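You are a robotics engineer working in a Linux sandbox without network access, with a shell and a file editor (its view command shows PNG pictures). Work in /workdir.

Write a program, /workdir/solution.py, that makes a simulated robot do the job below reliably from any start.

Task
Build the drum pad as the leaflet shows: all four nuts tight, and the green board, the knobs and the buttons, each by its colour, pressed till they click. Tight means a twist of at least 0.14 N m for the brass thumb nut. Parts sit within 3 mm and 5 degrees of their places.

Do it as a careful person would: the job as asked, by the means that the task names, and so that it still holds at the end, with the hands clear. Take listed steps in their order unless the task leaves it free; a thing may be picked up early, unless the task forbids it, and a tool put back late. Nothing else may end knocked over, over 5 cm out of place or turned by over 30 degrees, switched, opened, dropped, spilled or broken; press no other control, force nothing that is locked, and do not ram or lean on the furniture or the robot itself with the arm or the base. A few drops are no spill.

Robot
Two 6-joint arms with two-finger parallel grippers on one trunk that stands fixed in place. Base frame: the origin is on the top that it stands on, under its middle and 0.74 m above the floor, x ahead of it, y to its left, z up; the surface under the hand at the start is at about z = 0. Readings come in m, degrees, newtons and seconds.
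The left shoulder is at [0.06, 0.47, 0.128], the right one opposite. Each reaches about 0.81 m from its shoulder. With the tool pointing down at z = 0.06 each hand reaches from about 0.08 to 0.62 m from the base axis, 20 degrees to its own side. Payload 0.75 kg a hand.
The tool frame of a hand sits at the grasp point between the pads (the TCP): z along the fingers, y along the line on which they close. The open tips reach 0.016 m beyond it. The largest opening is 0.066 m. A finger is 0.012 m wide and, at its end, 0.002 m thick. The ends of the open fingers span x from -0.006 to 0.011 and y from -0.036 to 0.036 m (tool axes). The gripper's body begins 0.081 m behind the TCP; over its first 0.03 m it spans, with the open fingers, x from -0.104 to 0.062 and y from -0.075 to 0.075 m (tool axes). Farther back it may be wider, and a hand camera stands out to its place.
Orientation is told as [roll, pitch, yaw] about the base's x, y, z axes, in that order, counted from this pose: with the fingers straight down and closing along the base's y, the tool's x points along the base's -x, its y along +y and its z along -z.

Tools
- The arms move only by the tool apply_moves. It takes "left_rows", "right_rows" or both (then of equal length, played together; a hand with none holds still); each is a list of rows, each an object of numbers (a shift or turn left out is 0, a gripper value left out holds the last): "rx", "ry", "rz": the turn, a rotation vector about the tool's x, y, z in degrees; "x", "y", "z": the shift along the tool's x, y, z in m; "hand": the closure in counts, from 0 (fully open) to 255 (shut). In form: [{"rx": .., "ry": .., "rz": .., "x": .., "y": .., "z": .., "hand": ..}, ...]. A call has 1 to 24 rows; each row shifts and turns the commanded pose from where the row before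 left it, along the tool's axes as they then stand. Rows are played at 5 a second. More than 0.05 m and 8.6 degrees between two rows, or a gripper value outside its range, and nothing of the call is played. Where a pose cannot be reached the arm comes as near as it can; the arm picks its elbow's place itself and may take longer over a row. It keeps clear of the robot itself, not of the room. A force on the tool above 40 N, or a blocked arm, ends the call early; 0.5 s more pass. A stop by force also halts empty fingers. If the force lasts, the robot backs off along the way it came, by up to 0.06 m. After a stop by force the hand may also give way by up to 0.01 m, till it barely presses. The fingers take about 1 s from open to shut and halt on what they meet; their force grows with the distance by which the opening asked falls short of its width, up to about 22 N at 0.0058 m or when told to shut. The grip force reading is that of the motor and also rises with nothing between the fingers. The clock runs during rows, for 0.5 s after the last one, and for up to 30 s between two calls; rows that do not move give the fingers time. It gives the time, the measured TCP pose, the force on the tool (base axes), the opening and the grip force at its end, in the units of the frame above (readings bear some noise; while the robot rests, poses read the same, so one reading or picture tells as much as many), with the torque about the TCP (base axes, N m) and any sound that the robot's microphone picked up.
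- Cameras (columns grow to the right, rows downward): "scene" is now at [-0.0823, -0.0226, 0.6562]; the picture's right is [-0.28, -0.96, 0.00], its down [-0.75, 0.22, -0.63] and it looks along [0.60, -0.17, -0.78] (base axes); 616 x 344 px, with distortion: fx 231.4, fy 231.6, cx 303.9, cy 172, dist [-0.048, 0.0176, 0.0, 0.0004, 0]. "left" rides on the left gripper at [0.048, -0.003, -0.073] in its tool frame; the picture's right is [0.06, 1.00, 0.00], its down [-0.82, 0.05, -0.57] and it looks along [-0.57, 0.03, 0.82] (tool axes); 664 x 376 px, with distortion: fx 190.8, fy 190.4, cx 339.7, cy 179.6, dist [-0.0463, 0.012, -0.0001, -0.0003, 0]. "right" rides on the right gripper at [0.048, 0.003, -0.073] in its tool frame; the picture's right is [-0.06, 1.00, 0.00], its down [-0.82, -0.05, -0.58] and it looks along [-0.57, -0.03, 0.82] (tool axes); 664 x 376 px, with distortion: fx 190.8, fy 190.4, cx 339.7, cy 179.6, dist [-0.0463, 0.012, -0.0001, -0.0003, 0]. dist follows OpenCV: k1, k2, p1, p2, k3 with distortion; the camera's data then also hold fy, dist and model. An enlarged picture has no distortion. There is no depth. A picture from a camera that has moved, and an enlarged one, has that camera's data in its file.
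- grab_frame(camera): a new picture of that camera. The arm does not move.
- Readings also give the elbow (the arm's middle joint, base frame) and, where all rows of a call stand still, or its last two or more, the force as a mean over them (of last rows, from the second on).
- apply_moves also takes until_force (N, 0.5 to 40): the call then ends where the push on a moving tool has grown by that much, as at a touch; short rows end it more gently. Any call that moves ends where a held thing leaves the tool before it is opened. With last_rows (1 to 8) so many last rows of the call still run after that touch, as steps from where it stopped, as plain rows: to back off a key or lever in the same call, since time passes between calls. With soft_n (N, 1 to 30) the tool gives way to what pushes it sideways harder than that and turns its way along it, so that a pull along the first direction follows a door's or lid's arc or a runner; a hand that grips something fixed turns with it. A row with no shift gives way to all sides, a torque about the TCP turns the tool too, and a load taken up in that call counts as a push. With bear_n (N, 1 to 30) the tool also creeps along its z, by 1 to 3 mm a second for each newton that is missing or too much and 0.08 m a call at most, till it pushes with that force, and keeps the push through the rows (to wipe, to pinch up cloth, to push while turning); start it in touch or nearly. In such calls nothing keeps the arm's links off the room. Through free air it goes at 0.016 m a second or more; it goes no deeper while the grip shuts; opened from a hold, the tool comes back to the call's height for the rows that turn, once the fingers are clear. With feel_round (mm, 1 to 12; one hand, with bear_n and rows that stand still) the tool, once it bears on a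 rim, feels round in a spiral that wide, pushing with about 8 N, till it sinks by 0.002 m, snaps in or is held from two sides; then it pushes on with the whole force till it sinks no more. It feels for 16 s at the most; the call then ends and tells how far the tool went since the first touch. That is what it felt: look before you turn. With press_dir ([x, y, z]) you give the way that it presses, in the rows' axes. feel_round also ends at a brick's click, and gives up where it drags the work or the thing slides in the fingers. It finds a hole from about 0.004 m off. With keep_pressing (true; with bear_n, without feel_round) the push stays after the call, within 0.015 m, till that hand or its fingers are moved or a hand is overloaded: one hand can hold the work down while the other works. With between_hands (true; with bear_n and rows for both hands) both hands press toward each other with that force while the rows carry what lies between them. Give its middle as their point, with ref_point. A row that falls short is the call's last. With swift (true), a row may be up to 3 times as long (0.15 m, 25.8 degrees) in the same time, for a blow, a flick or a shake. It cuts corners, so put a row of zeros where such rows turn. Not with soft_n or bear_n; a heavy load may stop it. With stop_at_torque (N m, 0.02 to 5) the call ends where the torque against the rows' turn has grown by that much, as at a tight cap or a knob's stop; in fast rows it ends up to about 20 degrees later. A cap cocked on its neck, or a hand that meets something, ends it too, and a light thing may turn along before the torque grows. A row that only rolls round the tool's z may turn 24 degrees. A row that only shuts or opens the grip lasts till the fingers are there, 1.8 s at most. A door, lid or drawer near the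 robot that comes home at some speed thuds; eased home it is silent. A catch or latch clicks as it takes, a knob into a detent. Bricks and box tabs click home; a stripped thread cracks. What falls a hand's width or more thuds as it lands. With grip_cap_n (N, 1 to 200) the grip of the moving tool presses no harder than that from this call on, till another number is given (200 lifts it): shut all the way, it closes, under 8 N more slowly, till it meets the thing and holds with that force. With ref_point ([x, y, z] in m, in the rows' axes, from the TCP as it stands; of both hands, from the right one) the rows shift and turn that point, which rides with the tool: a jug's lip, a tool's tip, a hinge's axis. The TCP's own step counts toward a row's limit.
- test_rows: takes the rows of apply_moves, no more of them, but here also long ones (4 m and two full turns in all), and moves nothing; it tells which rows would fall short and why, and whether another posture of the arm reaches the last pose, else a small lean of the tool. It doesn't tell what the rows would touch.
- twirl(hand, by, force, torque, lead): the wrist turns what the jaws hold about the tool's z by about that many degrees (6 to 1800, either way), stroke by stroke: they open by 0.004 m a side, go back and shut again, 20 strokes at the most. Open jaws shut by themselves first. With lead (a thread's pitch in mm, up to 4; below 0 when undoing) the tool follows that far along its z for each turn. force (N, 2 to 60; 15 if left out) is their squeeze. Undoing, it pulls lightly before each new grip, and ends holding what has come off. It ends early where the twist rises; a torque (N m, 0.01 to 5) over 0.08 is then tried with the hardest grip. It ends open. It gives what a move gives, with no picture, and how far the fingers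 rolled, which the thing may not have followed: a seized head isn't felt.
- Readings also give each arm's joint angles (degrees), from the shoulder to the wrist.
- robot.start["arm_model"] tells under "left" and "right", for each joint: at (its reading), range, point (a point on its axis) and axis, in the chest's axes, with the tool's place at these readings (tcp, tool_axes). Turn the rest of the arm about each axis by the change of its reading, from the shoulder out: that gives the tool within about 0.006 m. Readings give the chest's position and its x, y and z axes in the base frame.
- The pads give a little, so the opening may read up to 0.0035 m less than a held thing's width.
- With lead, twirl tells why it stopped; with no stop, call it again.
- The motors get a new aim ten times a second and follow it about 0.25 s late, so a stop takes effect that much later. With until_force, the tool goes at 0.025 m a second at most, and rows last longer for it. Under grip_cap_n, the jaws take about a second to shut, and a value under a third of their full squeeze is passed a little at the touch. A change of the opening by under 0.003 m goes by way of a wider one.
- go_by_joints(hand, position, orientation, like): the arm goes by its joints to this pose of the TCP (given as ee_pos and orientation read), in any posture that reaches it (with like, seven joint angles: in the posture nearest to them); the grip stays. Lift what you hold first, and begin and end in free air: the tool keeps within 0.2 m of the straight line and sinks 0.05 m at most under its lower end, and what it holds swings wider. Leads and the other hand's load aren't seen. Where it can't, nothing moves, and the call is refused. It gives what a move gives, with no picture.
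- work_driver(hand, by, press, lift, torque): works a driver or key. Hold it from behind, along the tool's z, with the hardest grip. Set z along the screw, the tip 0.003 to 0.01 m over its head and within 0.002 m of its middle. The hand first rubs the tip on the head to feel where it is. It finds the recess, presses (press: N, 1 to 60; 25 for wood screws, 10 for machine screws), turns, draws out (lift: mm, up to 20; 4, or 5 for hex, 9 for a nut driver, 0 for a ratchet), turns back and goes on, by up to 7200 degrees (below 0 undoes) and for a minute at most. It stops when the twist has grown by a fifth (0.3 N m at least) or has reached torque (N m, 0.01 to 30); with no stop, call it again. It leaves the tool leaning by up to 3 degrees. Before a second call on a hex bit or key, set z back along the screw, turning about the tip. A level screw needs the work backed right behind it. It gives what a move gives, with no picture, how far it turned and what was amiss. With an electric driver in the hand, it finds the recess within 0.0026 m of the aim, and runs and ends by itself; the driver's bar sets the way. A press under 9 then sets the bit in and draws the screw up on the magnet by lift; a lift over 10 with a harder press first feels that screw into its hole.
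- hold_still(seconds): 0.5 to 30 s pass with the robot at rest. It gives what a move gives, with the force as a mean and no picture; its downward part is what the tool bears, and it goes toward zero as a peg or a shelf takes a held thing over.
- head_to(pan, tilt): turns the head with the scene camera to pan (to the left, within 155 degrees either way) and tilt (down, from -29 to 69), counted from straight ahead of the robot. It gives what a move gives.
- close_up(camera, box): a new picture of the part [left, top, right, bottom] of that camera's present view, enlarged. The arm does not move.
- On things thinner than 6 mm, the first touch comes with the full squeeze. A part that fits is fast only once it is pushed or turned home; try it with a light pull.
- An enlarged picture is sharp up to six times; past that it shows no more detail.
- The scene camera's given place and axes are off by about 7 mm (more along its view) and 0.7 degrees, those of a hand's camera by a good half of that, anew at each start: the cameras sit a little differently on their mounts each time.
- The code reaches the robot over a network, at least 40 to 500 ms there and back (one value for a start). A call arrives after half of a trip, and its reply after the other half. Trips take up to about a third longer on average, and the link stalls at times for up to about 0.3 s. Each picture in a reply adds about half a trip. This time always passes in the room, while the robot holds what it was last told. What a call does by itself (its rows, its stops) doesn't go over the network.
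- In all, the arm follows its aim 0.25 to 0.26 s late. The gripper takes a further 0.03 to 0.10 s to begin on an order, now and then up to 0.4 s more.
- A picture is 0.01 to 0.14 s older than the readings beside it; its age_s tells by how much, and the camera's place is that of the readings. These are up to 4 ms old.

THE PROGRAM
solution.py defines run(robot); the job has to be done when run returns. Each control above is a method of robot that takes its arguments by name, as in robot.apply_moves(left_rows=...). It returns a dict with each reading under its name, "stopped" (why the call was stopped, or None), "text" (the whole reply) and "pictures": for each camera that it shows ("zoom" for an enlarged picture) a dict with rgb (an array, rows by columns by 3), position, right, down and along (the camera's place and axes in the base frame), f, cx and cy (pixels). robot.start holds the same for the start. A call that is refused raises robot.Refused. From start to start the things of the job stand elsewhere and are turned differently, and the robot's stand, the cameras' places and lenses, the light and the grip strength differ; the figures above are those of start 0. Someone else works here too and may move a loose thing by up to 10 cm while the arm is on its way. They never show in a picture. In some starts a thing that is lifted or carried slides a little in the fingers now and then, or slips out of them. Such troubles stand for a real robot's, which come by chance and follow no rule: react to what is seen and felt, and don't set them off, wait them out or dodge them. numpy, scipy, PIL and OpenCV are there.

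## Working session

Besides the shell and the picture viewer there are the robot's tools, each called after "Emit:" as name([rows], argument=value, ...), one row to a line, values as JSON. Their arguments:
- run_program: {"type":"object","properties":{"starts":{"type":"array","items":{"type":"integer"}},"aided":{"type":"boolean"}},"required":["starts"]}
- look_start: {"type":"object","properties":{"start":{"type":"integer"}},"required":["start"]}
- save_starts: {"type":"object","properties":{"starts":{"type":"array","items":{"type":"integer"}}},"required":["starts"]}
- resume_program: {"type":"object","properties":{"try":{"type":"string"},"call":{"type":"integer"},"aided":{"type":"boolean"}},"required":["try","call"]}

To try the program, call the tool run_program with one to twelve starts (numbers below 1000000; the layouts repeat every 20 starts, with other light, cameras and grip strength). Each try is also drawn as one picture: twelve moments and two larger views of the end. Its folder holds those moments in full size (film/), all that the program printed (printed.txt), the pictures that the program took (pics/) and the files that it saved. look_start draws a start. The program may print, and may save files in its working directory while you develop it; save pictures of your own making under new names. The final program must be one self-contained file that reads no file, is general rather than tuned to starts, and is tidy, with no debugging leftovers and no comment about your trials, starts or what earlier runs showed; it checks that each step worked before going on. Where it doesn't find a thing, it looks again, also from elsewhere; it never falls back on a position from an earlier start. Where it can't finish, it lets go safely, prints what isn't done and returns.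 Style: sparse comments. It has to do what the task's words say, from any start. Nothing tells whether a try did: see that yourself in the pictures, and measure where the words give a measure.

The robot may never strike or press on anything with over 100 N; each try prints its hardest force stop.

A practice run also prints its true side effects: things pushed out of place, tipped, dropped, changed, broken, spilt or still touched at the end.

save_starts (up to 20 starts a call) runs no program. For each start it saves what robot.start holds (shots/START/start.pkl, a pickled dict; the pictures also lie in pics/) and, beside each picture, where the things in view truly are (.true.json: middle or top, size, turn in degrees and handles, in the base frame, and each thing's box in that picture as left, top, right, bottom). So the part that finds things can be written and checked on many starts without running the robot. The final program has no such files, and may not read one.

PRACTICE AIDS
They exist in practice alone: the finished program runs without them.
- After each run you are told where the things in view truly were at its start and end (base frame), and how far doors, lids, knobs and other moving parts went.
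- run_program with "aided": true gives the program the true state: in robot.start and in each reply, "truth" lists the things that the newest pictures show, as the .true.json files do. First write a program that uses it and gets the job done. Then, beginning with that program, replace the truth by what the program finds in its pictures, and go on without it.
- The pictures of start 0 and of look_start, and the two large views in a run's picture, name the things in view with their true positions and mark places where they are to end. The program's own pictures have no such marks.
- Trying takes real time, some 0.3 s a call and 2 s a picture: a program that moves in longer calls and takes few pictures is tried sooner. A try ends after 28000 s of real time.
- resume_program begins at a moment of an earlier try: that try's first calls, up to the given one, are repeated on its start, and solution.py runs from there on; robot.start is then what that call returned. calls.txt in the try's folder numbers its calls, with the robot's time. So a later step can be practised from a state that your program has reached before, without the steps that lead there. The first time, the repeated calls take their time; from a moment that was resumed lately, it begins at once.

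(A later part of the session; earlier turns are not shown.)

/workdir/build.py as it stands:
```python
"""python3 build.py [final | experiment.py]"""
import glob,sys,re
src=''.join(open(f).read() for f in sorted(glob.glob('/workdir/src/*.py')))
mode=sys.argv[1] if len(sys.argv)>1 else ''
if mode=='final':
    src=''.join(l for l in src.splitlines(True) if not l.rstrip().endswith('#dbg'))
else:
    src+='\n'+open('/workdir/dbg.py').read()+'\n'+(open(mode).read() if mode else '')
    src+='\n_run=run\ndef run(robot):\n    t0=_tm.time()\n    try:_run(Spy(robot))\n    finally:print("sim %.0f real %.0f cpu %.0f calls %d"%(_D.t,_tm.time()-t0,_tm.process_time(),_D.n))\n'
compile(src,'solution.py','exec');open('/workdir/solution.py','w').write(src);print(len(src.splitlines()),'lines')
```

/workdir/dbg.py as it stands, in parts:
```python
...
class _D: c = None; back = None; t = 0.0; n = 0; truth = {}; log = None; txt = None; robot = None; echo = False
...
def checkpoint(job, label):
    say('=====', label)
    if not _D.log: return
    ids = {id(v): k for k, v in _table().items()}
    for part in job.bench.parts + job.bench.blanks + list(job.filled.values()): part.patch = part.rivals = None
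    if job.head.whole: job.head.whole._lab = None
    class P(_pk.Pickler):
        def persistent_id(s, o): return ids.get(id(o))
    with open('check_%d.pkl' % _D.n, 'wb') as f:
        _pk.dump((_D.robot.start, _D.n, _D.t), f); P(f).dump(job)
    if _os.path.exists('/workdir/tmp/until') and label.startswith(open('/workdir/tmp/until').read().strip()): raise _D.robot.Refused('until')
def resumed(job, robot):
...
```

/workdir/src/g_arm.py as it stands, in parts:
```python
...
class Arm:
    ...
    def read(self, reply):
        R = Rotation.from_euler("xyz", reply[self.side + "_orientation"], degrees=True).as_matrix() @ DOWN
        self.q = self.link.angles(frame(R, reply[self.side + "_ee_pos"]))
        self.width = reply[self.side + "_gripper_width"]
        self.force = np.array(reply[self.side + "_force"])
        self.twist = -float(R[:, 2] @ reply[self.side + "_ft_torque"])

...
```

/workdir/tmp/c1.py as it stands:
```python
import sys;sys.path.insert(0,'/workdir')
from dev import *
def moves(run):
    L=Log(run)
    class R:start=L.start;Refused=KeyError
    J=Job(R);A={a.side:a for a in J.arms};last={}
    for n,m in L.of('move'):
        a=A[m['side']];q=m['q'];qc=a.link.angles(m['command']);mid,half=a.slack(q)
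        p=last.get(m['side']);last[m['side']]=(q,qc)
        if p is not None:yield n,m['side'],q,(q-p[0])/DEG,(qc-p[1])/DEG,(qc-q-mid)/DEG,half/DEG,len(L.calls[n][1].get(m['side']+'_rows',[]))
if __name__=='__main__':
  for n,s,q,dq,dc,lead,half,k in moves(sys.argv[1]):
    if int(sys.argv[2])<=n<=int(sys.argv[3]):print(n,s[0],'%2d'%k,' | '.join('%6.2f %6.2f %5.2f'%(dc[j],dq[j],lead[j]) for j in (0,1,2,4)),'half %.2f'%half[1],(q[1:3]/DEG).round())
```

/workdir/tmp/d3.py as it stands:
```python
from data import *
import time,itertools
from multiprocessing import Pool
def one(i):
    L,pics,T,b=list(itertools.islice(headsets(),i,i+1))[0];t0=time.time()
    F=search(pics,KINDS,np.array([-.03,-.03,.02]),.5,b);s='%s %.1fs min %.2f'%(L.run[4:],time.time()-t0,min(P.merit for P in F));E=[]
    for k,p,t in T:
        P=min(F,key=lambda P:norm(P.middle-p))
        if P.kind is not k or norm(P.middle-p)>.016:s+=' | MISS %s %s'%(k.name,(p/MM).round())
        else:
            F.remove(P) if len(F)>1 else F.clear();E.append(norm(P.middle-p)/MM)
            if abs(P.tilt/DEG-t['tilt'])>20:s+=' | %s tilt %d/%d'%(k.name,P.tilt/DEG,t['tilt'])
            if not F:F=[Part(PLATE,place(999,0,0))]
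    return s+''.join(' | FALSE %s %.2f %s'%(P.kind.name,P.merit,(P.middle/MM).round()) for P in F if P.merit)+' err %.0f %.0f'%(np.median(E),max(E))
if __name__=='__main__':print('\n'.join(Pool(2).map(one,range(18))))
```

```bash
cd /workdir/tmp && cat data.py && timeout 550 python3 d3.py
```

```text
import sys;sys.path.insert(0,'/workdir')
from dev import *
NAMES={'block battery':BATTERY,'small loudspeaker':SPEAKER,'top plate':PLATE,'encoder board':BOARD,'brass thumb nut':NUT,'yellow arcade button':YELLOW_BUTTON,'green arcade button':GREEN_BUTTON,'red arcade button':RED_BUTTON,'blue arcade button':BLUE_BUTTON,'encoder knob':KNOB}
def mkbench(c,base=None):
    b=Bench([(.06,.47,.128),(.06,-.47,.128)]);b.base=frame(None,-c) if base is None else base;b.arrange();return b
def headsets():
    for r in sorted(glob.glob('/workdir/runs/019_*')+glob.glob('/workdir/runs/009_*')):
        L=Log(os.path.basename(r));n,T,c=L.of('truth')[0]
        base=L.of('base')[0][1] if L.of('base') else [m['base'] for m in L.meta.values() if m['side']][0]
        yield L,[L.pic(k) for k in range(10,16)],[(NAMES[t['name']],np.array(t['centre'])-c,t) for t in T if t['name'] in NAMES],mkbench(c,base)
start12 7.7s min 0.58 | nut tilt 3/180 | red button tilt 168/0 err 2 5
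start16 8.8s min 0.49 err 2 5
start18 7.1s min 0.57 err 2 5
start5 7.6s min 0.56 err 2 14
start6 9.9s min 0.50 err 2 5
start9 9.9s min 0.45 | blue button tilt 166/0 err 2 4
start40 8.9s min 0.53 | nut tilt 0/53 | red button tilt 169/0 err 2 8
start41 8.3s min 0.45 err 1 9
start42 7.3s min 0.58 err 2 5
start43 8.1s min 0.49 | nut tilt 4/180 err 2 7
start44 8.3s min 0.55 err 2 4
start47 6.8s min 0.58 | battery tilt 80/15 err 1 5
start48 7.0s min 0.56 | red button tilt 167/0 err 1 5
start50 7.9s min 0.57 err 2 5
start51 8.3s min 0.54 err 2 5
start53 7.9s min 0.51 | red button tilt 172/0 err 2 12
start55 7.0s min 0.57 err 1 5
start59 5.8s min 0.52 | nut tilt 3/48 err 3 7
```

```bash
cd /workdir && python3 - <<'E'
s=open('dbg.py').read()
s=s.replace("    if _os.path.exists('/workdir/tmp/until')","    if _D.t > 2000 or _os.path.exists('/workdir/tmp/until')")
open('dbg.py','w').write(s)
E
python3 build.py
```

```text
2174 lines
```

Emit:
run_program(starts=[80,81,82,83,84,86,87,88,90,91,94,55], aided=true)

```text
start 80: the program ran to its end; ended at 1254 s after 997 calls; force stops 0; side effects: none; picture: runs/021_start80/film.png
truly, at the start (base frame, m): block battery middle [0.54, -0.119, 0.017], turned 85.0 degrees; small loudspeaker middle [0.43, -0.215, 0.017], turned 41.0 degrees; top plate middle [0.39, 0.182, 0.029], turned -90.0 degrees; encoder board middle [0.525, -0.28, 0.038], turned -90.0 degrees; brass thumb nut middle [0.226, 0.07, 0.016], turned -115.0 degrees; brass thumb nut middle [0.213, -0.046, 0.01], turned 124.0 degrees; brass thumb nut middle [0.206, -0.098, 0.007], turned 29.0 degrees; brass thumb nut middle [0.26, -0.151, 0.016], turned -90.0 degrees; yellow arcade button middle [0.28, -0.264, 0.023], turned 2.0 degrees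; green arcade button middle [0.329, -0.236, 0.023], turned 130.0 degrees; yellow arcade button middle [0.335, -0.385, 0.023], turned -18.0 degrees; red arcade button middle [0.329, -0.283, 0.023], turned -90.0 degrees; blue arcade button middle [0.261, -0.34, 0.023], turned -135.0 degrees; red arcade button middle [0.143, -0.109, 0.014], turned 98.0 degrees; encoder knob middle [0.375, -0.189, 0.018], turned 14.0 degrees; encoder knob middle [0.392, -0.318, 0.018], turned -20.0 degrees
truly, at the end (base frame, m): small loudspeaker middle [0.355, -0.011, 0.029], turned 35.0 degrees; top plate middle [0.38, -0.055, 0.063], turned -96.0 degrees; encoder board middle [0.416, -0.059, 0.049], turned -96.0 degrees; brass thumb nut middle [0.454, 0.023, 0.064], turned 180.0 degrees; brass thumb nut middle [0.325, 0.036, 0.064], turned -29.0 degrees; brass thumb nut middle [0.437, -0.146, 0.064], turned 4.0 degrees; brass thumb nut middle [0.307, -0.133, 0.064], turned -130.0 degrees; yellow arcade button middle [0.371, -0.099, 0.056], turned 9.0 degrees; green arcade button middle [0.375, -0.055, 0.056], turned 105.0 degrees; yellow arcade button middle [0.379, -0.011, 0.056], turned 8.0 degrees; red arcade button middle [0.337, -0.007, 0.056], turned -87.0 degrees; blue arcade button middle [0.333, -0.051, 0.056], turned -113.0 degrees; red arcade button middle [0.329, -0.095, 0.056], turned 50.0 degrees; encoder knob middle [0.411, -0.11, 0.068], turned 6.0 degrees; encoder knob middle [0.422, -0.007, 0.068], turned 12.0 degrees; blue t-shirt middle [0.377, -0.523, 0.034], its own corners (two of the hem, then the upper outer ends) [[0.377, -0.592, 0.002], [0.377, -0.536, 0.001], [0.471, -0.496, 0.001], [0.295, -0.583, 0.005]], the middle of its top edge [0.382, -0.432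, 0.002], 21% lying open
back left nut: the fingers missed the nut
back right nut: the nut isn't on its stud
The drum pad is built.
sim 1254 real 2526 cpu 51 calls 997

start 81: the program ran to its end; ended at 614 s after 452 calls; force stops 0; side effects: none; picture: runs/021_start81/film.png
truly, at the start (base frame, m): block battery middle [0.34, -0.256, 0.017], turned 164.0 degrees; small loudspeaker middle [0.48, -0.089, 0.017], turned 20.0 degrees; top plate middle [0.34, 0.282, 0.029], turned -90.0 degrees; encoder board middle [0.511, -0.22, 0.034], turned -31.0 degrees; brass thumb nut middle [0.221, 0.118, 0.016], turned -63.0 degrees; brass thumb nut middle [0.124, 0.045, 0.007], turned -102.0 degrees; brass thumb nut middle [0.212, 0.022, 0.016], turned -90.0 degrees; brass thumb nut middle [0.143, -0.03, 0.007], turned -25.0 degrees; yellow arcade button middle [0.21, -0.15, 0.023], turned 57.0 degrees; green arcade button middle [0.3, -0.134, 0.023], turned -99.0 degrees; yellow arcade button middle [0.279, -0.251, 0.023], turned -90.0 degrees; red arcade button middle [0.279, -0.183, 0.023], turned -90.0 degrees; blue arcade button middle [0.233, -0.272, 0.023], turned 162.0 degrees; red arcade button middle [0.089, -0.128, 0.014], turned -156.0 degrees; encoder knob middle [0.371, -0.098, 0.018], turned -122.0 degrees; encoder knob middle [0.326, -0.199, 0.018], turned 101.0 degrees
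truly, at the end (base frame, m): block battery middle [0.311, 0.012, 0.029], turned -90.0 degrees; small loudspeaker middle [0.31, 0.09, 0.029], turned 65.0 degrees; top plate middle [0.341, 0.051, 0.063], turned -90.0 degrees; encoder board middle [0.376, 0.05, 0.049], turned -90.0 degrees; brass thumb nut middle [0.405, 0.135, 0.064], turned -63.0 degrees; brass thumb nut middle [0.258, 0.168, 0.016], turned 50.0 degrees; brass thumb nut middle [0.269, 0.14, 0.068], turned 19.0 degrees; brass thumb nut middle [0.143, -0.03, 0.007], turned -25.0 degrees; yellow arcade button middle [0.21, -0.15, 0.023], turned 57.0 degrees; green arcade button middle [0.3, -0.134, 0.023], turned -99.0 degrees; yellow arcade button middle [0.279, -0.251, 0.023], turned -90.0 degrees; red arcade button middle [0.279, -0.183, 0.023], turned -90.0 degrees; blue arcade button middle [0.233, -0.272, 0.023], turned 162.0 degrees; red arcade button middle [0.089, -0.128, 0.014], turned -156.0 degrees; encoder knob middle [0.371, -0.098, 0.018], turned -122.0 degrees; encoder knob middle [0.326, -0.199, 0.018], turned 101.0 degrees
front left nut: the front left nut isn't in its place
front left nut: the front left nut isn't in its place
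front left nut: the front left nut isn't in its place
front left nut: the front left nut isn't in its place
front left nut: the nut can't be reached
front left nut: the nut can't be reached
front left nut: the nut can't be reached
Not done: front left nut, front right nut, back right nut, left yellow button, middle green button, right yellow button, left red button, middle blue button, right red button, left knob, right knob
sim 613 real 1215 cpu 50 calls 452

start 82: the program ran to its end; ended at 1596 s after 1091 calls; force stops 0; side effects: none; picture: runs/021_start82/film.png
truly, at the start (base frame, m): block battery middle [0.577, -0.211, 0.008], turned -179.0 degrees; small loudspeaker middle [0.407, -0.094, 0.017], turned 53.0 degrees; top plate middle [0.34, 0.282, 0.029], turned -90.0 degrees; encoder board middle [0.475, -0.18, 0.038], turned -90.0 degrees; brass thumb nut middle [0.128, 0.128, 0.007], turned 83.0 degrees; brass thumb nut middle [0.141, 0.048, 0.007], turned -128.0 degrees; brass thumb nut middle [0.226, 0.0, 0.016], turned -5.0 degrees; brass thumb nut middle [0.209, -0.063, 0.016], turned 44.0 degrees; yellow arcade button middle [0.198, -0.222, 0.023], turned 28.0 degrees; green arcade button middle [0.285, -0.084, 0.023], turned 28.0 degrees; yellow arcade button middle [0.279, -0.251, 0.023], turned -90.0 degrees; red arcade button middle [0.279, -0.183, 0.023], turned -90.0 degrees; blue arcade button middle [0.209, -0.285, 0.023], turned -63.0 degrees; red arcade button middle [0.124, -0.16, 0.014], turned 9.0 degrees; encoder knob middle [0.343, -0.125, 0.018], turned -90.0 degrees; encoder knob middle [0.362, -0.212, 0.018], turned 60.0 degrees
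truly, at the end (base frame, m): top plate middle [0.332, 0.044, 0.063], turned -96.0 degrees; brass thumb nut middle [0.404, 0.124, 0.064], turned 79.0 degrees; brass thumb nut middle [0.275, 0.136, 0.064], turned -147.0 degrees; brass thumb nut middle [0.388, -0.046, 0.064], turned -44.0 degrees; brass thumb nut middle [0.259, -0.033, 0.064], turned 8.0 degrees; yellow arcade button middle [0.332, 0.088, 0.056], turned 55.0 degrees; green arcade button middle [0.327, 0.045, 0.056], turned 78.0 degrees; yellow arcade button middle [0.323, 0.001, 0.056], turned -70.0 degrees; red arcade button middle [0.281, 0.005, 0.056], turned -111.0 degrees; blue arcade button middle [0.286, 0.049, 0.056], turned -71.0 degrees; red arcade button middle [0.29, 0.092, 0.056], turned -86.0 degrees; encoder knob middle [0.372, 0.094, 0.068], turned -54.0 degrees; encoder knob middle [0.363, -0.01, 0.068], turned 67.0 degrees; blue patch lead middle [0.345, 0.548, 0.012]; red patch lead middle [0.345, 0.508, 0.012]; orange patch lead middle [0.345, 0.588, 0.012]
The drum pad is built.
sim 1596 real 3026 cpu 55 calls 1091

start 83: the program ran to its end; ended at 1026 s after 719 calls; force stops 0; side effects: none; picture: runs/021_start83/film.png
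truly, at the start (base frame, m): block battery middle [0.1, -0.176, 0.008], turned 74.0 degrees; small loudspeaker middle [0.405, -0.318, 0.017], turned -106.0 degrees; top plate middle [0.39, 0.232, 0.029], turned -90.0 degrees; encoder board middle [0.507, -0.217, 0.038], turned 87.0 degrees; brass thumb nut middle [0.169, 0.05, 0.007], turned -84.0 degrees; brass thumb nut middle [0.262, 0.028, 0.016], turned -90.0 degrees; brass thumb nut middle [0.162, 0.007, 0.007], turned -129.0 degrees; brass thumb nut middle [0.188, -0.088, 0.007], turned 63.0 degrees; yellow arcade button middle [0.259, -0.217, 0.023], turned -82.0 degrees; green arcade button middle [0.315, -0.173, 0.023], turned -95.0 degrees; yellow arcade button middle [0.329, -0.301, 0.023], turned -90.0 degrees; red arcade button middle [0.329, -0.233, 0.023], turned -90.0 degrees; blue arcade button middle [0.268, -0.283, 0.023], turned -177.0 degrees; red arcade button middle [0.245, -0.155, 0.023], turned 38.0 degrees; encoder knob middle [0.43, -0.147, 0.018], turned 140.0 degrees; encoder knob middle [0.432, -0.209, 0.018], turned 140.0 degrees
truly, at the end (base frame, m): block battery middle [0.36, -0.038, 0.029], turned 90.0 degrees; small loudspeaker middle [0.361, 0.04, 0.029], turned -46.0 degrees; top plate middle [0.39, -0.001, 0.063], turned -90.0 degrees; encoder board middle [0.427, 0.0, 0.049], turned 90.0 degrees; brass thumb nut middle [0.456, 0.085, 0.064], turned -97.0 degrees; brass thumb nut middle [0.344, -0.216, 0.02], turned -90.0 degrees; brass thumb nut middle [0.326, 0.085, 0.064], turned -147.0 degrees; brass thumb nut middle [0.321, -0.112, 0.021], turned 57.0 degrees; yellow arcade button middle [0.259, -0.217, 0.023], turned -82.0 degrees; green arcade button middle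 [0.315, -0.173, 0.023], turned -95.0 degrees; yellow arcade button middle [0.329, -0.301, 0.023], turned -90.0 degrees; red arcade button middle [0.329, -0.233, 0.023], turned -91.0 degrees; blue arcade button middle [0.268, -0.283, 0.023], turned -177.0 degrees; red arcade button middle [0.277, -0.124, 0.023], turned 36.0 degrees; encoder knob middle [0.43, -0.147, 0.018], turned 140.0 degrees; encoder knob middle [0.432, -0.209, 0.018], turned 140.0 degrees
front right nut: the nut can't be reached
front right nut: the front right nut isn't in its place
front right nut: the front right nut isn't in its place
front right nut: the front right nut isn't in its place
front right nut: no nut was found
front right nut: no nut was found
front right nut: no nut was found
Not done: front right nut, back right nut, left yellow button, middle green button, right yellow button, left red button, middle blue button, right red button, left knob, right knob
sim 1024 real 1953 cpu 67 calls 719

start 84: the program ran to its end; ended at 1470 s after 856 calls; force stops 0; side effects: none; picture: runs/021_start84/film.png
truly, at the start (base frame, m): block battery middle [0.37, -0.238, 0.017], turned 6.0 degrees; small loudspeaker middle [0.164, -0.096, 0.017], turned 28.0 degrees; top plate middle [0.29, 0.182, 0.029], turned -90.0 degrees; encoder board middle [0.425, -0.28, 0.038], turned -90.0 degrees; brass thumb nut middle [0.173, 0.051, 0.016], turned 102.0 degrees; brass thumb nut middle [0.131, -0.016, 0.016], turned -19.0 degrees; brass thumb nut middle [0.069, -0.058, 0.007], turned 42.0 degrees; brass thumb nut middle [0.091, -0.164, 0.007], turned -108.0 degrees; yellow arcade button middle [0.181, -0.264, 0.023], turned 30.0 degrees; green arcade button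 middle [0.211, -0.191, 0.023], turned -10.0 degrees; yellow arcade button middle [0.229, -0.351, 0.023], turned -90.0 degrees; red arcade button middle [0.229, -0.283, 0.023], turned -90.0 degrees; blue arcade button middle [0.028, -0.312, 0.014], turned 125.0 degrees; red arcade button middle [0.082, -0.25, 0.014], turned -93.0 degrees; encoder knob middle [0.318, -0.207, 0.018], turned -38.0 degrees; encoder knob middle [0.293, -0.295, 0.018], turned -90.0 degrees
truly, at the end (base frame, m): small loudspeaker middle [0.26, -0.01, 0.029], turned 14.0 degrees; top plate middle [0.288, -0.051, 0.063], turned -90.0 degrees; encoder board middle [0.325, -0.05, 0.049], turned -90.0 degrees; brass thumb nut middle [0.354, 0.035, 0.064], turned 109.0 degrees; brass thumb nut middle [0.224, 0.035, 0.064], turned -68.0 degrees; brass thumb nut middle [0.354, -0.135, 0.064], turned -75.0 degrees; brass thumb nut middle [0.224, -0.135, 0.064], turned -156.0 degrees; yellow arcade button middle [0.283, -0.095, 0.056], turned 24.0 degrees; green arcade button middle [0.283, -0.051, 0.056], turned -45.0 degrees; yellow arcade button middle [0.283, -0.007, 0.056], turned -61.0 degrees; red arcade button middle [0.241, -0.095, 0.056], turned -89.0 degrees; blue arcade button middle [0.241, -0.051, 0.056], turned 82.0 degrees; red arcade button middle [0.241, -0.007, 0.056], turned -124.0 degrees; encoder knob middle [0.325, 0.002, 0.068], turned -28.0 degrees; encoder knob middle [0.326, -0.102, 0.068], turned -77.0 degrees; blue t-shirt middle [0.277, -0.523, 0.034], its own corners (two of the hem, then the upper outer ends) [[0.277, -0.592, 0.002], [0.277, -0.536, 0.001], [0.371, -0.496, 0.001], [0.195, -0.583, 0.005]], the middle of its top edge [0.282, -0.432, 0.002], 21%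 lying open
The drum pad is built.
sim 1470 real 2622 cpu 44 calls 856

start 86: the program ran to its end; ended at 1446 s after 1096 calls; force stops 0; side effects: none; picture: runs/021_start86/film.png
truly, at the start (base frame, m): block battery middle [0.337, -0.262, 0.017], turned -9.0 degrees; small loudspeaker middle [0.414, -0.104, 0.017], turned 171.0 degrees; top plate middle [0.34, 0.282, 0.029], turned -90.0 degrees; encoder board middle [0.475, -0.18, 0.038], turned -90.0 degrees; brass thumb nut middle [0.192, 0.14, 0.016], turned 96.0 degrees; brass thumb nut middle [0.157, 0.091, 0.011], turned -93.0 degrees; brass thumb nut middle [0.101, 0.035, 0.007], turned -19.0 degrees; brass thumb nut middle [0.14, -0.08, 0.007], turned -170.0 degrees; yellow arcade button middle [0.175, -0.202, 0.023], turned -33.0 degrees; green arcade button middle [0.279, -0.115, 0.023], turned -90.0 degrees; yellow arcade button middle [0.279, -0.251, 0.023], turned -90.0 degrees; red arcade button middle [0.296, -0.183, 0.023], turned 68.0 degrees; blue arcade button middle [0.256, -0.373, 0.014], turned -179.0 degrees; red arcade button middle [0.116, -0.165, 0.014], turned -36.0 degrees; encoder knob middle [0.348, -0.144, 0.018], turned 130.0 degrees; encoder knob middle [0.355, -0.188, 0.018], turned 3.0 degrees
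truly, at the end (base frame, m): top plate middle [0.319, 0.04, 0.063], turned -103.0 degrees; encoder board middle [0.355, 0.032, 0.049], turned -103.0 degrees; brass thumb nut middle [0.402, 0.109, 0.064], turned 80.0 degrees; brass thumb nut middle [0.275, 0.138, 0.064], turned 35.0 degrees; brass thumb nut middle [0.237, -0.028, 0.064], turned -46.0 degrees; brass thumb nut middle [0.364, -0.057, 0.064], turned 129.0 degrees; yellow arcade button middle [0.324, 0.084, 0.056], turned -20.0 degrees; green arcade button middle [0.314, 0.041, 0.056], turned -46.0 degrees; yellow arcade button middle [0.304, -0.002, 0.056], turned -80.0 degrees; red arcade button middle [0.263, 0.008, 0.056], turned 52.0 degrees; blue arcade button middle [0.273, 0.051, 0.056], turned 119.0 degrees; red arcade button middle [0.283, 0.093, 0.056], turned -80.0 degrees; encoder knob middle [0.366, 0.083, 0.068], turned 117.0 degrees; encoder knob middle [0.343, -0.018, 0.068], turned 10.0 degrees; blue patch lead middle [0.345, 0.548, 0.012]; red patch lead middle [0.345, 0.508, 0.012]
front right nut: the front right nut doesn't go in
back right nut: the nut isn't on its stud
The drum pad is built.
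sim 1446 real 2921 cpu 60 calls 1096

start 87: the program ran to its end; ended at 1556 s after 1012 calls; force stops 0; side effects: none; picture: runs/021_start87/film.png
truly, at the start (base frame, m): block battery middle [0.158, -0.135, 0.014], turned 11.0 degrees; small loudspeaker middle [0.43, -0.288, 0.017], turned 172.0 degrees; top plate middle [0.34, 0.282, 0.029], turned -90.0 degrees; encoder board middle [0.533, -0.23, 0.028], turned 35.0 degrees; brass thumb nut middle [0.213, 0.154, 0.016], turned -172.0 degrees; brass thumb nut middle [0.171, 0.057, 0.016], turned 18.0 degrees; brass thumb nut middle [0.182, 0.017, 0.016], turned -14.0 degrees; brass thumb nut middle [0.212, -0.034, 0.016], turned -90.0 degrees; yellow arcade button middle [0.226, -0.184, 0.023], turned -130.0 degrees; green arcade button middle [0.279, -0.115, 0.023], turned -90.0 degrees; yellow arcade button middle [0.294, -0.263, 0.023], turned -37.0 degrees; red arcade button middle [0.302, -0.168, 0.023], turned 127.0 degrees; blue arcade button middle [0.237, -0.272, 0.023], turned 92.0 degrees; red arcade button middle [0.198, -0.08, 0.023], turned 26.0 degrees; encoder knob middle [0.372, -0.11, 0.018], turned -136.0 degrees; encoder knob middle [0.357, -0.155, 0.018], turned -31.0 degrees
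truly, at the end (base frame, m): top plate middle [0.33, 0.045, 0.063], turned -97.0 degrees; brass thumb nut middle [0.404, 0.122, 0.064], turned 170.0 degrees; brass thumb nut middle [0.275, 0.137, 0.064], turned 1.0 degrees; brass thumb nut middle [0.385, -0.047, 0.064], turned -75.0 degrees; brass thumb nut middle [0.255, -0.032, 0.064], turned -123.0 degrees; yellow arcade button middle [0.33, 0.089, 0.056], turned -103.0 degrees; green arcade button middle [0.325, 0.045, 0.056], turned -67.0 degrees; yellow arcade button middle [0.32, 0.002, 0.056], turned -13.0 degrees; red arcade button middle [0.278, 0.007, 0.056], turned 120.0 degrees; blue arcade button middle [0.283, 0.051, 0.056], turned 84.0 degrees; red arcade button middle [0.289, 0.094, 0.056], turned 33.0 degrees; encoder knob middle [0.372, 0.093, 0.068], turned -170.0 degrees; encoder knob middle [0.359, -0.011, 0.068], turned -9.0 degrees; blue patch lead middle [0.345, 0.548, 0.012]; red patch lead middle [0.345, 0.508, 0.012]; orange patch lead middle [0.345, 0.588, 0.012]
The drum pad is built.
sim 1556 real 3005 cpu 47 calls 1012

start 88: the program ran to its end; ended at 1523 s after 1024 calls; force stops 0; side effects: none; picture: runs/021_start88/film.png
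truly, at the start (base frame, m): block battery middle [0.404, -0.104, 0.017], turned -96.0 degrees; small loudspeaker middle [0.462, -0.038, 0.017], turned -60.0 degrees; top plate middle [0.34, 0.282, 0.029], turned -90.0 degrees; encoder board middle [0.473, -0.211, 0.037], turned 84.0 degrees; brass thumb nut middle [0.128, 0.137, 0.007], turned -17.0 degrees; brass thumb nut middle [0.113, 0.061, 0.007], turned 163.0 degrees; brass thumb nut middle [0.186, 0.014, 0.016], turned -40.0 degrees; brass thumb nut middle [0.206, -0.057, 0.016], turned -162.0 degrees; yellow arcade button middle [0.229, -0.176, 0.023], turned -156.0 degrees; green arcade button middle [0.279, -0.115, 0.023], turned -90.0 degrees; yellow arcade button middle [0.279, -0.251, 0.023], turned -90.0 degrees; red arcade button middle [0.279, -0.183, 0.023], turned -90.0 degrees; blue arcade button middle [0.18, -0.286, 0.023], turned 105.0 degrees; red arcade button middle [0.117, -0.174, 0.014], turned 45.0 degrees; encoder knob middle [0.304, -0.075, 0.018], turned 175.0 degrees; encoder knob middle [0.343, -0.195, 0.018], turned -90.0 degrees
truly, at the end (base frame, m): top plate middle [0.333, 0.045, 0.063], turned -95.0 degrees; brass thumb nut middle [0.405, 0.125, 0.064], turned -13.0 degrees; brass thumb nut middle [0.275, 0.136, 0.064], turned 155.0 degrees; brass thumb nut middle [0.261, -0.033, 0.064], turned -80.0 degrees; brass thumb nut middle [0.391, -0.044, 0.064], turned 132.0 degrees; yellow arcade button middle [0.332, 0.09, 0.056], turned -130.0 degrees; green arcade button middle [0.328, 0.046, 0.056], turned -83.0 degrees; yellow arcade button middle [0.324, 0.002, 0.056], turned -82.0 degrees; red arcade button middle [0.282, 0.006, 0.056], turned -96.0 degrees; blue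 arcade button middle [0.286, 0.05, 0.056], turned 94.0 degrees; red arcade button middle [0.29, 0.094, 0.056], turned 18.0 degrees; encoder knob middle [0.373, 0.095, 0.068], turned 157.0 degrees; encoder knob middle [0.365, -0.009, 0.068], turned -85.0 degrees; blue patch lead middle [0.345, 0.548, 0.012]; red patch lead middle [0.345, 0.508, 0.012]; orange patch lead middle [0.345, 0.588, 0.012]
front right nut: the front right nut doesn't go in
The drum pad is built.
sim 1523 real 2985 cpu 52 calls 1024

start 90: the program ran to its end; ended at 553 s after 350 calls; force stops 0; side effects: none; picture: runs/021_start90/film.png
truly, at the start (base frame, m): block battery middle [0.275, -0.304, 0.017], turned 167.0 degrees; small loudspeaker middle [0.51, -0.116, 0.017], turned 9.0 degrees; top plate middle [0.39, 0.182, 0.029], turned -90.0 degrees; encoder board middle [0.486, -0.252, 0.031], turned 157.0 degrees; brass thumb nut middle [0.187, 0.086, 0.007], turned 96.0 degrees; brass thumb nut middle [0.2, 0.029, 0.007], turned 26.0 degrees; brass thumb nut middle [0.197, -0.064, 0.007], turned 99.0 degrees; brass thumb nut middle [0.225, -0.126, 0.016], turned 153.0 degrees; yellow arcade button middle [0.156, -0.227, 0.014], turned -119.0 degrees; green arcade button middle [0.329, -0.215, 0.023], turned -90.0 degrees; yellow arcade button middle [0.353, -0.35, 0.023], turned 79.0 degrees; red arcade button middle [0.329, -0.283, 0.023], turned -90.0 degrees; blue arcade button middle [0.102, -0.3, 0.014], turned 69.0 degrees; red arcade button middle [0.231, -0.184, 0.023], turned -52.0 degrees; encoder knob middle [0.38, -0.186, 0.018], turned -134.0 degrees; encoder knob middle [0.393, -0.295, 0.018], turned -90.0 degrees
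truly, at the end (base frame, m): block battery middle [0.364, -0.102, 0.029], turned -104.0 degrees; small loudspeaker middle [0.383, -0.026, 0.029], turned 24.0 degrees; top plate middle [0.403, -0.072, 0.063], turned -104.0 degrees; encoder board middle [0.437, -0.082, 0.049], turned -104.0 degrees; brass thumb nut middle [0.487, -0.006, 0.066], turned -26.0 degrees; brass thumb nut middle [0.2, 0.029, 0.007], turned 26.0 degrees; brass thumb nut middle [0.197, -0.064, 0.007], turned 99.0 degrees; brass thumb nut middle [0.225, -0.127, 0.016], turned 153.0 degrees; yellow arcade button middle [0.156, -0.227, 0.014], turned -119.0 degrees; green arcade button middle [0.329, -0.216, 0.023], turned -90.0 degrees; yellow arcade button middle [0.353, -0.351, 0.023], turned 79.0 degrees; red arcade button middle [0.329, -0.284, 0.023], turned -90.0 degrees; blue arcade button middle [0.102, -0.3, 0.014], turned 69.0 degrees; red arcade button middle [0.231, -0.185, 0.023], turned -52.0 degrees; encoder knob middle [0.38, -0.187, 0.018], turned -134.0 degrees; encoder knob middle [0.393, -0.296, 0.018], turned -90.0 degrees
back left nut: the fingers missed the nut
back left nut: the left arm met something
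back left nut: the left arm met something
back left nut: the fingers missed the nut
back left nut: the nut is out of reach
back left nut: the nut is out of reach
back left nut: the nut is out of reach
Not done: back left nut, front left nut, front right nut, back right nut, left yellow button, middle green button, right yellow button, left red button, middle blue button, right red button, left knob, right knob
sim 533 real 1244 cpu 33 calls 350

start 91: the program ran to its end; ended at 1309 s after 997 calls; force stops 0; side effects: none; picture: runs/021_start91/film.png
truly, at the start (base frame, m): block battery middle [0.383, -0.358, 0.017], turned 37.0 degrees; small loudspeaker middle [0.463, -0.077, 0.017], turned -40.0 degrees; top plate middle [0.34, 0.182, 0.029], turned -90.0 degrees; encoder board middle [0.475, -0.28, 0.038], turned -90.0 degrees; brass thumb nut middle [0.181, 0.019, 0.016], turned 119.0 degrees; brass thumb nut middle [0.083, -0.086, 0.007], turned -27.0 degrees; brass thumb nut middle [0.145, -0.1, 0.007], turned 6.0 degrees; brass thumb nut middle [0.103, -0.18, 0.007], turned 102.0 degrees; yellow arcade button middle [0.055, -0.261, 0.014], turned -82.0 degrees; green arcade button middle [0.267, -0.226, 0.023], turned 26.0 degrees; yellow arcade button middle [0.279, -0.351, 0.023], turned -90.0 degrees; red arcade button middle [0.203, -0.274, 0.023], turned 12.0 degrees; blue arcade button middle [0.185, -0.347, 0.023], turned -103.0 degrees; red arcade button middle [0.181, -0.194, 0.023], turned 178.0 degrees; encoder knob middle [0.334, -0.221, 0.018], turned 42.0 degrees; encoder knob middle [0.361, -0.309, 0.018], turned 83.0 degrees
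truly, at the end (base frame, m): small loudspeaker middle [0.311, -0.009, 0.029], turned 19.0 degrees; top plate middle [0.341, -0.049, 0.063], turned -90.0 degrees; encoder board middle [0.376, -0.05, 0.05], turned -90.0 degrees; brass thumb nut middle [0.405, 0.036, 0.064], turned 81.0 degrees; brass thumb nut middle [0.275, 0.035, 0.064], turned -67.0 degrees; brass thumb nut middle [0.405, -0.134, 0.064], turned -61.0 degrees; brass thumb nut middle [0.275, -0.135, 0.064], turned 42.0 degrees; yellow arcade button middle [0.336, -0.005, 0.056], turned -109.0 degrees; green arcade button middle [0.336, -0.049, 0.056], turned 9.0 degrees; yellow arcade button middle [0.336, -0.093, 0.056], turned -62.0 degrees; red arcade button middle [0.294, -0.005, 0.056], turned -4.0 degrees; blue arcade button middle [0.294, -0.049, 0.056], turned -105.0 degrees; red arcade button middle [0.294, -0.093, 0.056], turned 163.0 degrees; encoder knob middle [0.377, 0.002, 0.069], turned 59.0 degrees; encoder knob middle [0.376, -0.102, 0.069], turned 100.0 degrees; blue t-shirt middle [0.327, -0.523, 0.034], its own corners (two of the hem, then the upper outer ends) [[0.327, -0.592, 0.002], [0.327, -0.536, 0.001], [0.421, -0.496, 0.001], [0.245, -0.583, 0.005]], the middle of its top edge [0.332, -0.432, 0.002], 21% lying open
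Not done: green board
sim 1309 real 2523 cpu 45 calls 997

start 94: the program ran to its end; ended at 1383 s after 1026 calls; force stops 0; side effects: none; picture: runs/021_start94/film.png
truly, at the start (base frame, m): block battery middle [0.364, -0.132, 0.017], turned -172.0 degrees; small loudspeaker middle [0.347, -0.26, 0.017], turned -85.0 degrees; top plate middle [0.34, 0.282, 0.029], turned -90.0 degrees; encoder board middle [0.491, -0.134, 0.038], turned 86.0 degrees; brass thumb nut middle [0.146, 0.179, 0.007], turned -96.0 degrees; brass thumb nut middle [0.211, 0.032, 0.016], turned -70.0 degrees; brass thumb nut middle [0.138, -0.08, 0.007], turned -4.0 degrees; brass thumb nut middle [0.174, -0.031, 0.016], turned 79.0 degrees; yellow arcade button middle [0.21, -0.23, 0.023], turned 110.0 degrees; green arcade button middle [0.289, -0.096, 0.023], turned -26.0 degrees; yellow arcade button middle [0.272, -0.265, 0.023], turned 171.0 degrees; red arcade button middle [0.267, -0.169, 0.023], turned -101.0 degrees; blue arcade button middle [0.111, -0.225, 0.014], turned 177.0 degrees; red arcade button middle [0.229, -0.083, 0.023], turned 169.0 degrees; encoder knob middle [0.37, -0.08, 0.018], turned -33.0 degrees; encoder knob middle [0.313, -0.169, 0.018], turned 106.0 degrees
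truly, at the end (base frame, m): top plate middle [0.331, 0.044, 0.063], turned -96.0 degrees; brass thumb nut middle [0.405, 0.123, 0.064], turned -98.0 degrees; brass thumb nut middle [0.275, 0.136, 0.064], turned -99.0 degrees; brass thumb nut middle [0.257, -0.033, 0.064], turned -15.0 degrees; brass thumb nut middle [0.387, -0.046, 0.064], turned 8.0 degrees; yellow arcade button middle [0.331, 0.088, 0.056], turned 87.0 degrees; green arcade button middle [0.326, 0.045, 0.056], turned 10.0 degrees; yellow arcade button middle [0.321, 0.001, 0.056], turned 180.0 degrees; red arcade button middle [0.28, 0.005, 0.056], turned -105.0 degrees; blue arcade button middle [0.284, 0.049, 0.056], turned 140.0 degrees; red arcade button middle [0.289, 0.093, 0.056], turned 147.0 degrees; encoder knob middle [0.372, 0.093, 0.068], turned -41.0 degrees; encoder knob middle [0.362, -0.011, 0.068], turned 104.0 degrees; blue patch lead middle [0.345, 0.548, 0.012]; red patch lead middle [0.345, 0.508, 0.012]; orange patch lead middle [0.345, 0.588, 0.012]
The drum pad is built.
sim 1382 real 2673 cpu 48 calls 1026

start 55: the program ran to its end; ended at 1840 s after 1384 calls; force stops 0; side effects: none; picture: runs/021_start55/film.png
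truly, at the start (base frame, m): block battery middle [0.43, -0.24, 0.017], turned -91.0 degrees; small loudspeaker middle [0.153, -0.21, 0.013], turned -74.0 degrees; top plate middle [0.34, 0.282, 0.029], turned -90.0 degrees; encoder board middle [0.475, -0.18, 0.038], turned -90.0 degrees; brass thumb nut middle [0.224, 0.166, 0.016], turned -180.0 degrees; brass thumb nut middle [0.147, 0.015, 0.007], turned -28.0 degrees; brass thumb nut middle [0.199, -0.021, 0.016], turned 120.0 degrees; brass thumb nut middle [0.074, 0.068, 0.007], turned 14.0 degrees; yellow arcade button middle [0.215, -0.183, 0.023], turned -90.0 degrees; green arcade button middle [0.243, -0.127, 0.023], turned 54.0 degrees; yellow arcade button middle [0.298, -0.278, 0.023], turned 171.0 degrees; red arcade button middle [0.263, -0.209, 0.023], turned 39.0 degrees; blue arcade button middle [0.203, -0.271, 0.023], turned 174.0 degrees; red arcade button middle [0.101, -0.12, 0.014], turned 174.0 degrees; encoder knob middle [0.315, -0.084, 0.018], turned 89.0 degrees; encoder knob middle [0.329, -0.173, 0.018], turned -40.0 degrees
truly, at the end (base frame, m): top plate middle [0.331, 0.044, 0.063], turned -98.0 degrees; encoder board middle [0.365, 0.038, 0.049], turned -98.0 degrees; brass thumb nut middle [0.406, 0.118, 0.064], turned 154.0 degrees; brass thumb nut middle [0.382, -0.05, 0.064], turned -93.0 degrees; brass thumb nut middle [0.253, -0.032, 0.064], turned 68.0 degrees; brass thumb nut middle [0.277, 0.136, 0.064], turned -18.0 degrees; yellow arcade button middle [0.332, 0.088, 0.056], turned -97.0 degrees; green arcade button middle [0.326, 0.045, 0.056], turned 120.0 degrees; yellow arcade button middle [0.32, 0.001, 0.056], turned -168.0 degrees; red arcade button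 middle [0.278, 0.007, 0.056], turned 43.0 degrees; blue arcade button middle [0.284, 0.051, 0.056], turned 163.0 degrees; red arcade button middle [0.29, 0.094, 0.056], turned 158.0 degrees; encoder knob middle [0.372, 0.09, 0.068], turned 94.0 degrees; encoder knob middle [0.358, -0.013, 0.068], turned -28.0 degrees; blue patch lead middle [0.345, 0.548, 0.012]; red patch lead middle [0.345, 0.508, 0.012]
back right nut: the nut isn't on its stud
left knob: the left knob doesn't go in
left knob: the left knob doesn't go in
The drum pad is built.
sim 1840 real 3562 cpu 60 calls 1384
```

```bash
cd /workdir; awk '/===== placed back left nut/,0' runs/021_start90/say.txt | cut -c1-150 | head -50; cd tmp; n=$(grep -m1 "placed back left" ../runs/021_start90/say.txt | cut -d' ' -f1); python3 c1.py 021_start90 $n $((n+32))
```

```text
172 275 ===== placed back left nut
174 281 look left 2.11 0.84 185.59 [-0.9 -0.9 -0.2 0.1 -0.3 -0.1] True
175 281 nut 0.62 [64.3 85.1 62.7] 0.06 ERR[-0.7 0.1 0.2] tilt 0/0 foot 63
177 286   creep [0.4 2.2 -5.4] miss [-0.4 0.0 -3.6]
178 287   creep [0.4 -0.0 3.6] miss [-0.8 0.4 -1.3]
179 289   creep [0.8 -0.4 1.3] miss [-0.5 0.3 -0.8]
182 295   turn 306.80 twist 0.118 20.70 [0.2 -0.1 11.3] 157.58 TRUE[65.0 85.0 69.0] yaw 172 tilt 0
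185 300 nut 0.59 [64.1 85.4 61.7] 0.14 ERR[-0.9 0.4 -0.8] tilt 0/0 foot 62
186 302   creep [-1.0 0.4 0.2] miss [0.6 -0.1 0.4]
189 309   turn 316.10 twist 0.059 21.10 [-0.7 -0.3 11.1] 157.03 TRUE[65.0 85.0 68.0] yaw -144 tilt 0
192 314 nut 0.57 [64.3 85.2 61.5] 0.15 ERR[-0.7 0.2 0.0] tilt 0/0 foot 61
193 316   creep [-0.5 0.6 1.9] miss [0.2 -0.5 3.2]
194 317   creep [-0.2 0.5 -3.2] miss [0.1 -0.2 -0.4]
197 324   turn 315.63 twist 0.069 20.70 [0.1 -0.3 7.2] 157.14 TRUE[65.0 85.0 67.0] yaw -98 tilt 0
200 329 nut 0.38 [70.1 78.5 64.0] 0.11 ERR[1.1 -0.5 3.5] tilt 0/0 foot 61
201 333   creep [-7.5 -29.7 8.3] miss [14.7 24.5 -5.6]
202 335   creep [-14.7 -24.5 5.6] miss [15.5 23.9 -5.1]
203 336   creep [-15.5 -23.9 5.1] miss [15.5 23.8 -5.1]
204 338 TROUBLE the fingers missed the nut
204 338 ===== back left nut 1
208 345 case 0.79 [5.4 -7.7 0.0 -0.0 -0.0 -4.8]
214 345 note
214 345 ===== placed back left nut
216 356 look left 1.57 0.82 194.70 [-0.1 -0.1 -0.3 0.1 0.0 -0.1] True
217 356 nut 0.61 [76.9 71.7 60.5] 0.00 ERR[-0.1 0.7 0.0] tilt 0/0 foot 61
219 361   creep [0.5 1.6 -3.7] miss [-1.0 -1.1 -0.7]
220 363   creep [1.0 1.1 0.7] miss [-0.6 -0.7 -0.6]
221 364   creep [0.6 0.7 0.6] miss [0.8 1.4 -0.4]
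224 372   turn 306.27 twist 0.095 20.70 [1.5 -0.6 8.4] 157.40 TRUE[77.0 72.0 67.0] yaw -39 tilt 0
227 378 nut 0.50 [79.9 67.0 60.1] 0.06 ERR[-1.1 -0.0 -0.4] tilt 0/0 foot 60
228 382   creep [-13.7 -29.0 4.6] miss [23.8 24.4 1.8]
229 386   creep [-23.8 -24.4 -1.8] miss [24.6 20.8 2.2]
230 388    > apply_moves stops so far: 1 | stopped in row 10 (left hand): the arm was blocked (hand on something outside); the commanded pose is now t
230 388 STOPPED stopped in row 10 (left hand): the arm was blocked (hand on something outside); the commanded pose is now the measured one stops so fa
230 388 TROUBLE the left arm met something
230 388 ===== back left nut 2
231 390    > apply_moves stops so far: 1
232 391    > go_by_joints stops so far: 1
233 393    > apply_moves stops so far: 1
234 398    > apply_moves stops so far: 1
235 398 case 0.83 [5.6 -10.1 0.0 -0.0 -0.0 -6.8]
241 398 note
241 398 ===== placed back left nut
242 408    > apply_moves stops so far: 1
243 408 look left 1.56 0.80 184.77 [-0.3 -0.0 -0.4 0.0 0.0 0.1] True
244 408 nut 0.59 [79.7 66.8 59.9] 0.04 ERR[-0.3 -0.2 -0.6] tilt 0/0 foot 60
245 411    > apply_moves stops so far: 1
246 413    > apply_moves stops so far: 1
246 413   creep [0.4 1.0 -2.0] miss [0.5 -1.3 1.3]
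247 414    > apply_moves stops so far: 1
173 l 22   0.16   0.09  0.28 |   1.33   1.68  0.21 |  -0.79  -1.36  0.44 |   1.25   1.71 -0.60 half 0.81 [62. 22.]
176 l  7   0.18   0.10  0.36 |   0.92   1.82 -0.67 |   1.19   0.84  0.80 |  -0.97  -1.34 -0.23 half 0.81 [63. 23.]
177 l  4   0.17   0.14  0.39 |  -0.73  -0.33 -1.08 |   2.44   2.33  0.91 |  -1.69  -1.64 -0.29 half 0.81 [63. 25.]
178 l  4  -0.11  -0.02  0.30 |   0.72  -0.09 -0.28 |  -1.53  -0.28 -0.34 |   0.80   0.45  0.07 half 0.81 [63. 25.]
179 l  3  -0.05   0.03  0.22 |   0.36  -0.00  0.08 |  -0.25  -0.09 -0.50 |  -0.12   0.01 -0.05 half 0.81 [63. 25.]
180 l  1   0.00   0.01  0.21 |   0.00  -0.03  0.11 |   0.00  -0.65  0.14 |   0.00   0.45 -0.50 half 0.81 [63. 24.]
181 l  1  -0.03  -0.00  0.18 |   0.62   0.01  0.72 |  -0.22  -0.03 -0.04 |   0.45  -0.12  0.06 half 0.81 [63. 24.]
182 l 13   0.00   0.05  0.12 |   0.00   0.51  0.22 |   0.00  -0.75  0.71 |   0.00   0.74 -0.68 half 0.81 [63. 24.]
183 l  1   0.00   0.01  0.11 |   0.00   0.07  0.15 |   0.00  -0.08  0.79 |   0.00  -0.34 -0.34 half 0.81 [64. 23.]
184 l 14   0.00  -0.01  0.12 |   0.00  -0.06  0.21 |   0.00   0.64  0.15 |   0.00  -0.35  0.01 half 0.81 [63. 24.]
186 l  3  -0.21  -0.00 -0.09 |   0.34  -0.05  0.59 |  -0.72  -0.03 -0.55 |   0.38   0.18  0.21 half 0.81 [63. 24.]
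187 l  1   0.00  -0.04 -0.04 |   0.00   0.54  0.05 |   0.00  -1.49  0.94 |   0.00   1.15 -0.94 half 0.81 [64. 23.]
188 l  1   0.18   0.00  0.13 |   0.73  -0.00  0.78 |  -1.05   0.02 -0.14 |   1.03  -0.02  0.12 half 0.81 [64. 23.]
189 l 14   0.00   0.06  0.08 |   0.00   0.65  0.13 |  -0.00  -1.08  0.94 |   0.00   0.76 -0.65 half 0.82 [65. 22.]
190 l  1   0.00  -0.03  0.10 |   0.00  -0.00  0.14 |   0.00   0.02  0.92 |   0.00  -0.06 -0.59 half 0.82 [65. 22.]
191 l 14   0.00   0.02  0.09 |   0.00   0.13  0.01 |   0.00   0.44  0.48 |  -0.00  -0.45 -0.14 half 0.82 [65. 22.]
193 l  3  -0.18  -0.02 -0.07 |   0.49  -0.07  0.57 |  -1.47  -0.85 -0.14 |   0.96   0.88 -0.06 half 0.82 [65. 21.]
194 l  4   0.00  -0.01 -0.07 |  -0.82  -0.07 -0.19 |   1.47   0.81  0.52 |  -0.65  -0.65 -0.06 half 0.82 [65. 22.]
195 l  1   0.00  -0.05 -0.02 |   0.00  -0.06 -0.12 |   0.00   0.21  0.31 |   0.00  -0.09  0.04 half 0.82 [65. 22.]
196 l  1   0.17   0.00  0.15 |   1.04   0.00  0.91 |  -0.22   0.00  0.09 |   0.03   0.00  0.06 half 0.82 [65. 22.]
197 l 14   0.00   0.01  0.15 |   0.00   0.71  0.20 |   0.00  -1.11  1.20 |   0.00   0.70 -0.63 half 0.82 [65. 21.]
198 l  1   0.00  -0.05  0.20 |   0.00  -0.10  0.30 |   0.00  -0.25  1.44 |   0.00   0.53 -1.17 half 0.82 [65. 21.]
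199 l 14   0.00   2.28 -2.08 |   0.00  -0.10  0.39 |   0.00   1.29  0.15 |  -0.00   0.75 -1.93 half 0.81 [65. 22.]
201 l 13  -0.22   0.16 -2.46 |   6.30   6.81 -0.09 | -13.51 -13.83  0.47 |   7.19   7.22 -1.96 half 0.83 [72.  8.]
202 l  3  -0.27  -0.02 -2.71 |   1.15   1.44 -0.37 |  -2.42  -2.97  1.02 |   1.26   1.48 -2.19 half 0.83 [73.  5.]
203 l  2   0.00  -0.04 -2.67 |   0.00  -0.12 -0.25 |   0.00   0.24  0.78 |   0.00  -0.16 -2.03 half 0.83 [73.  6.]
204 l  1   0.00  -0.92 -1.75 |   0.00  -0.39  0.13 |   0.00   0.83 -0.05 |   0.00  -0.69 -1.33 half 0.83 [73.  6.]
```

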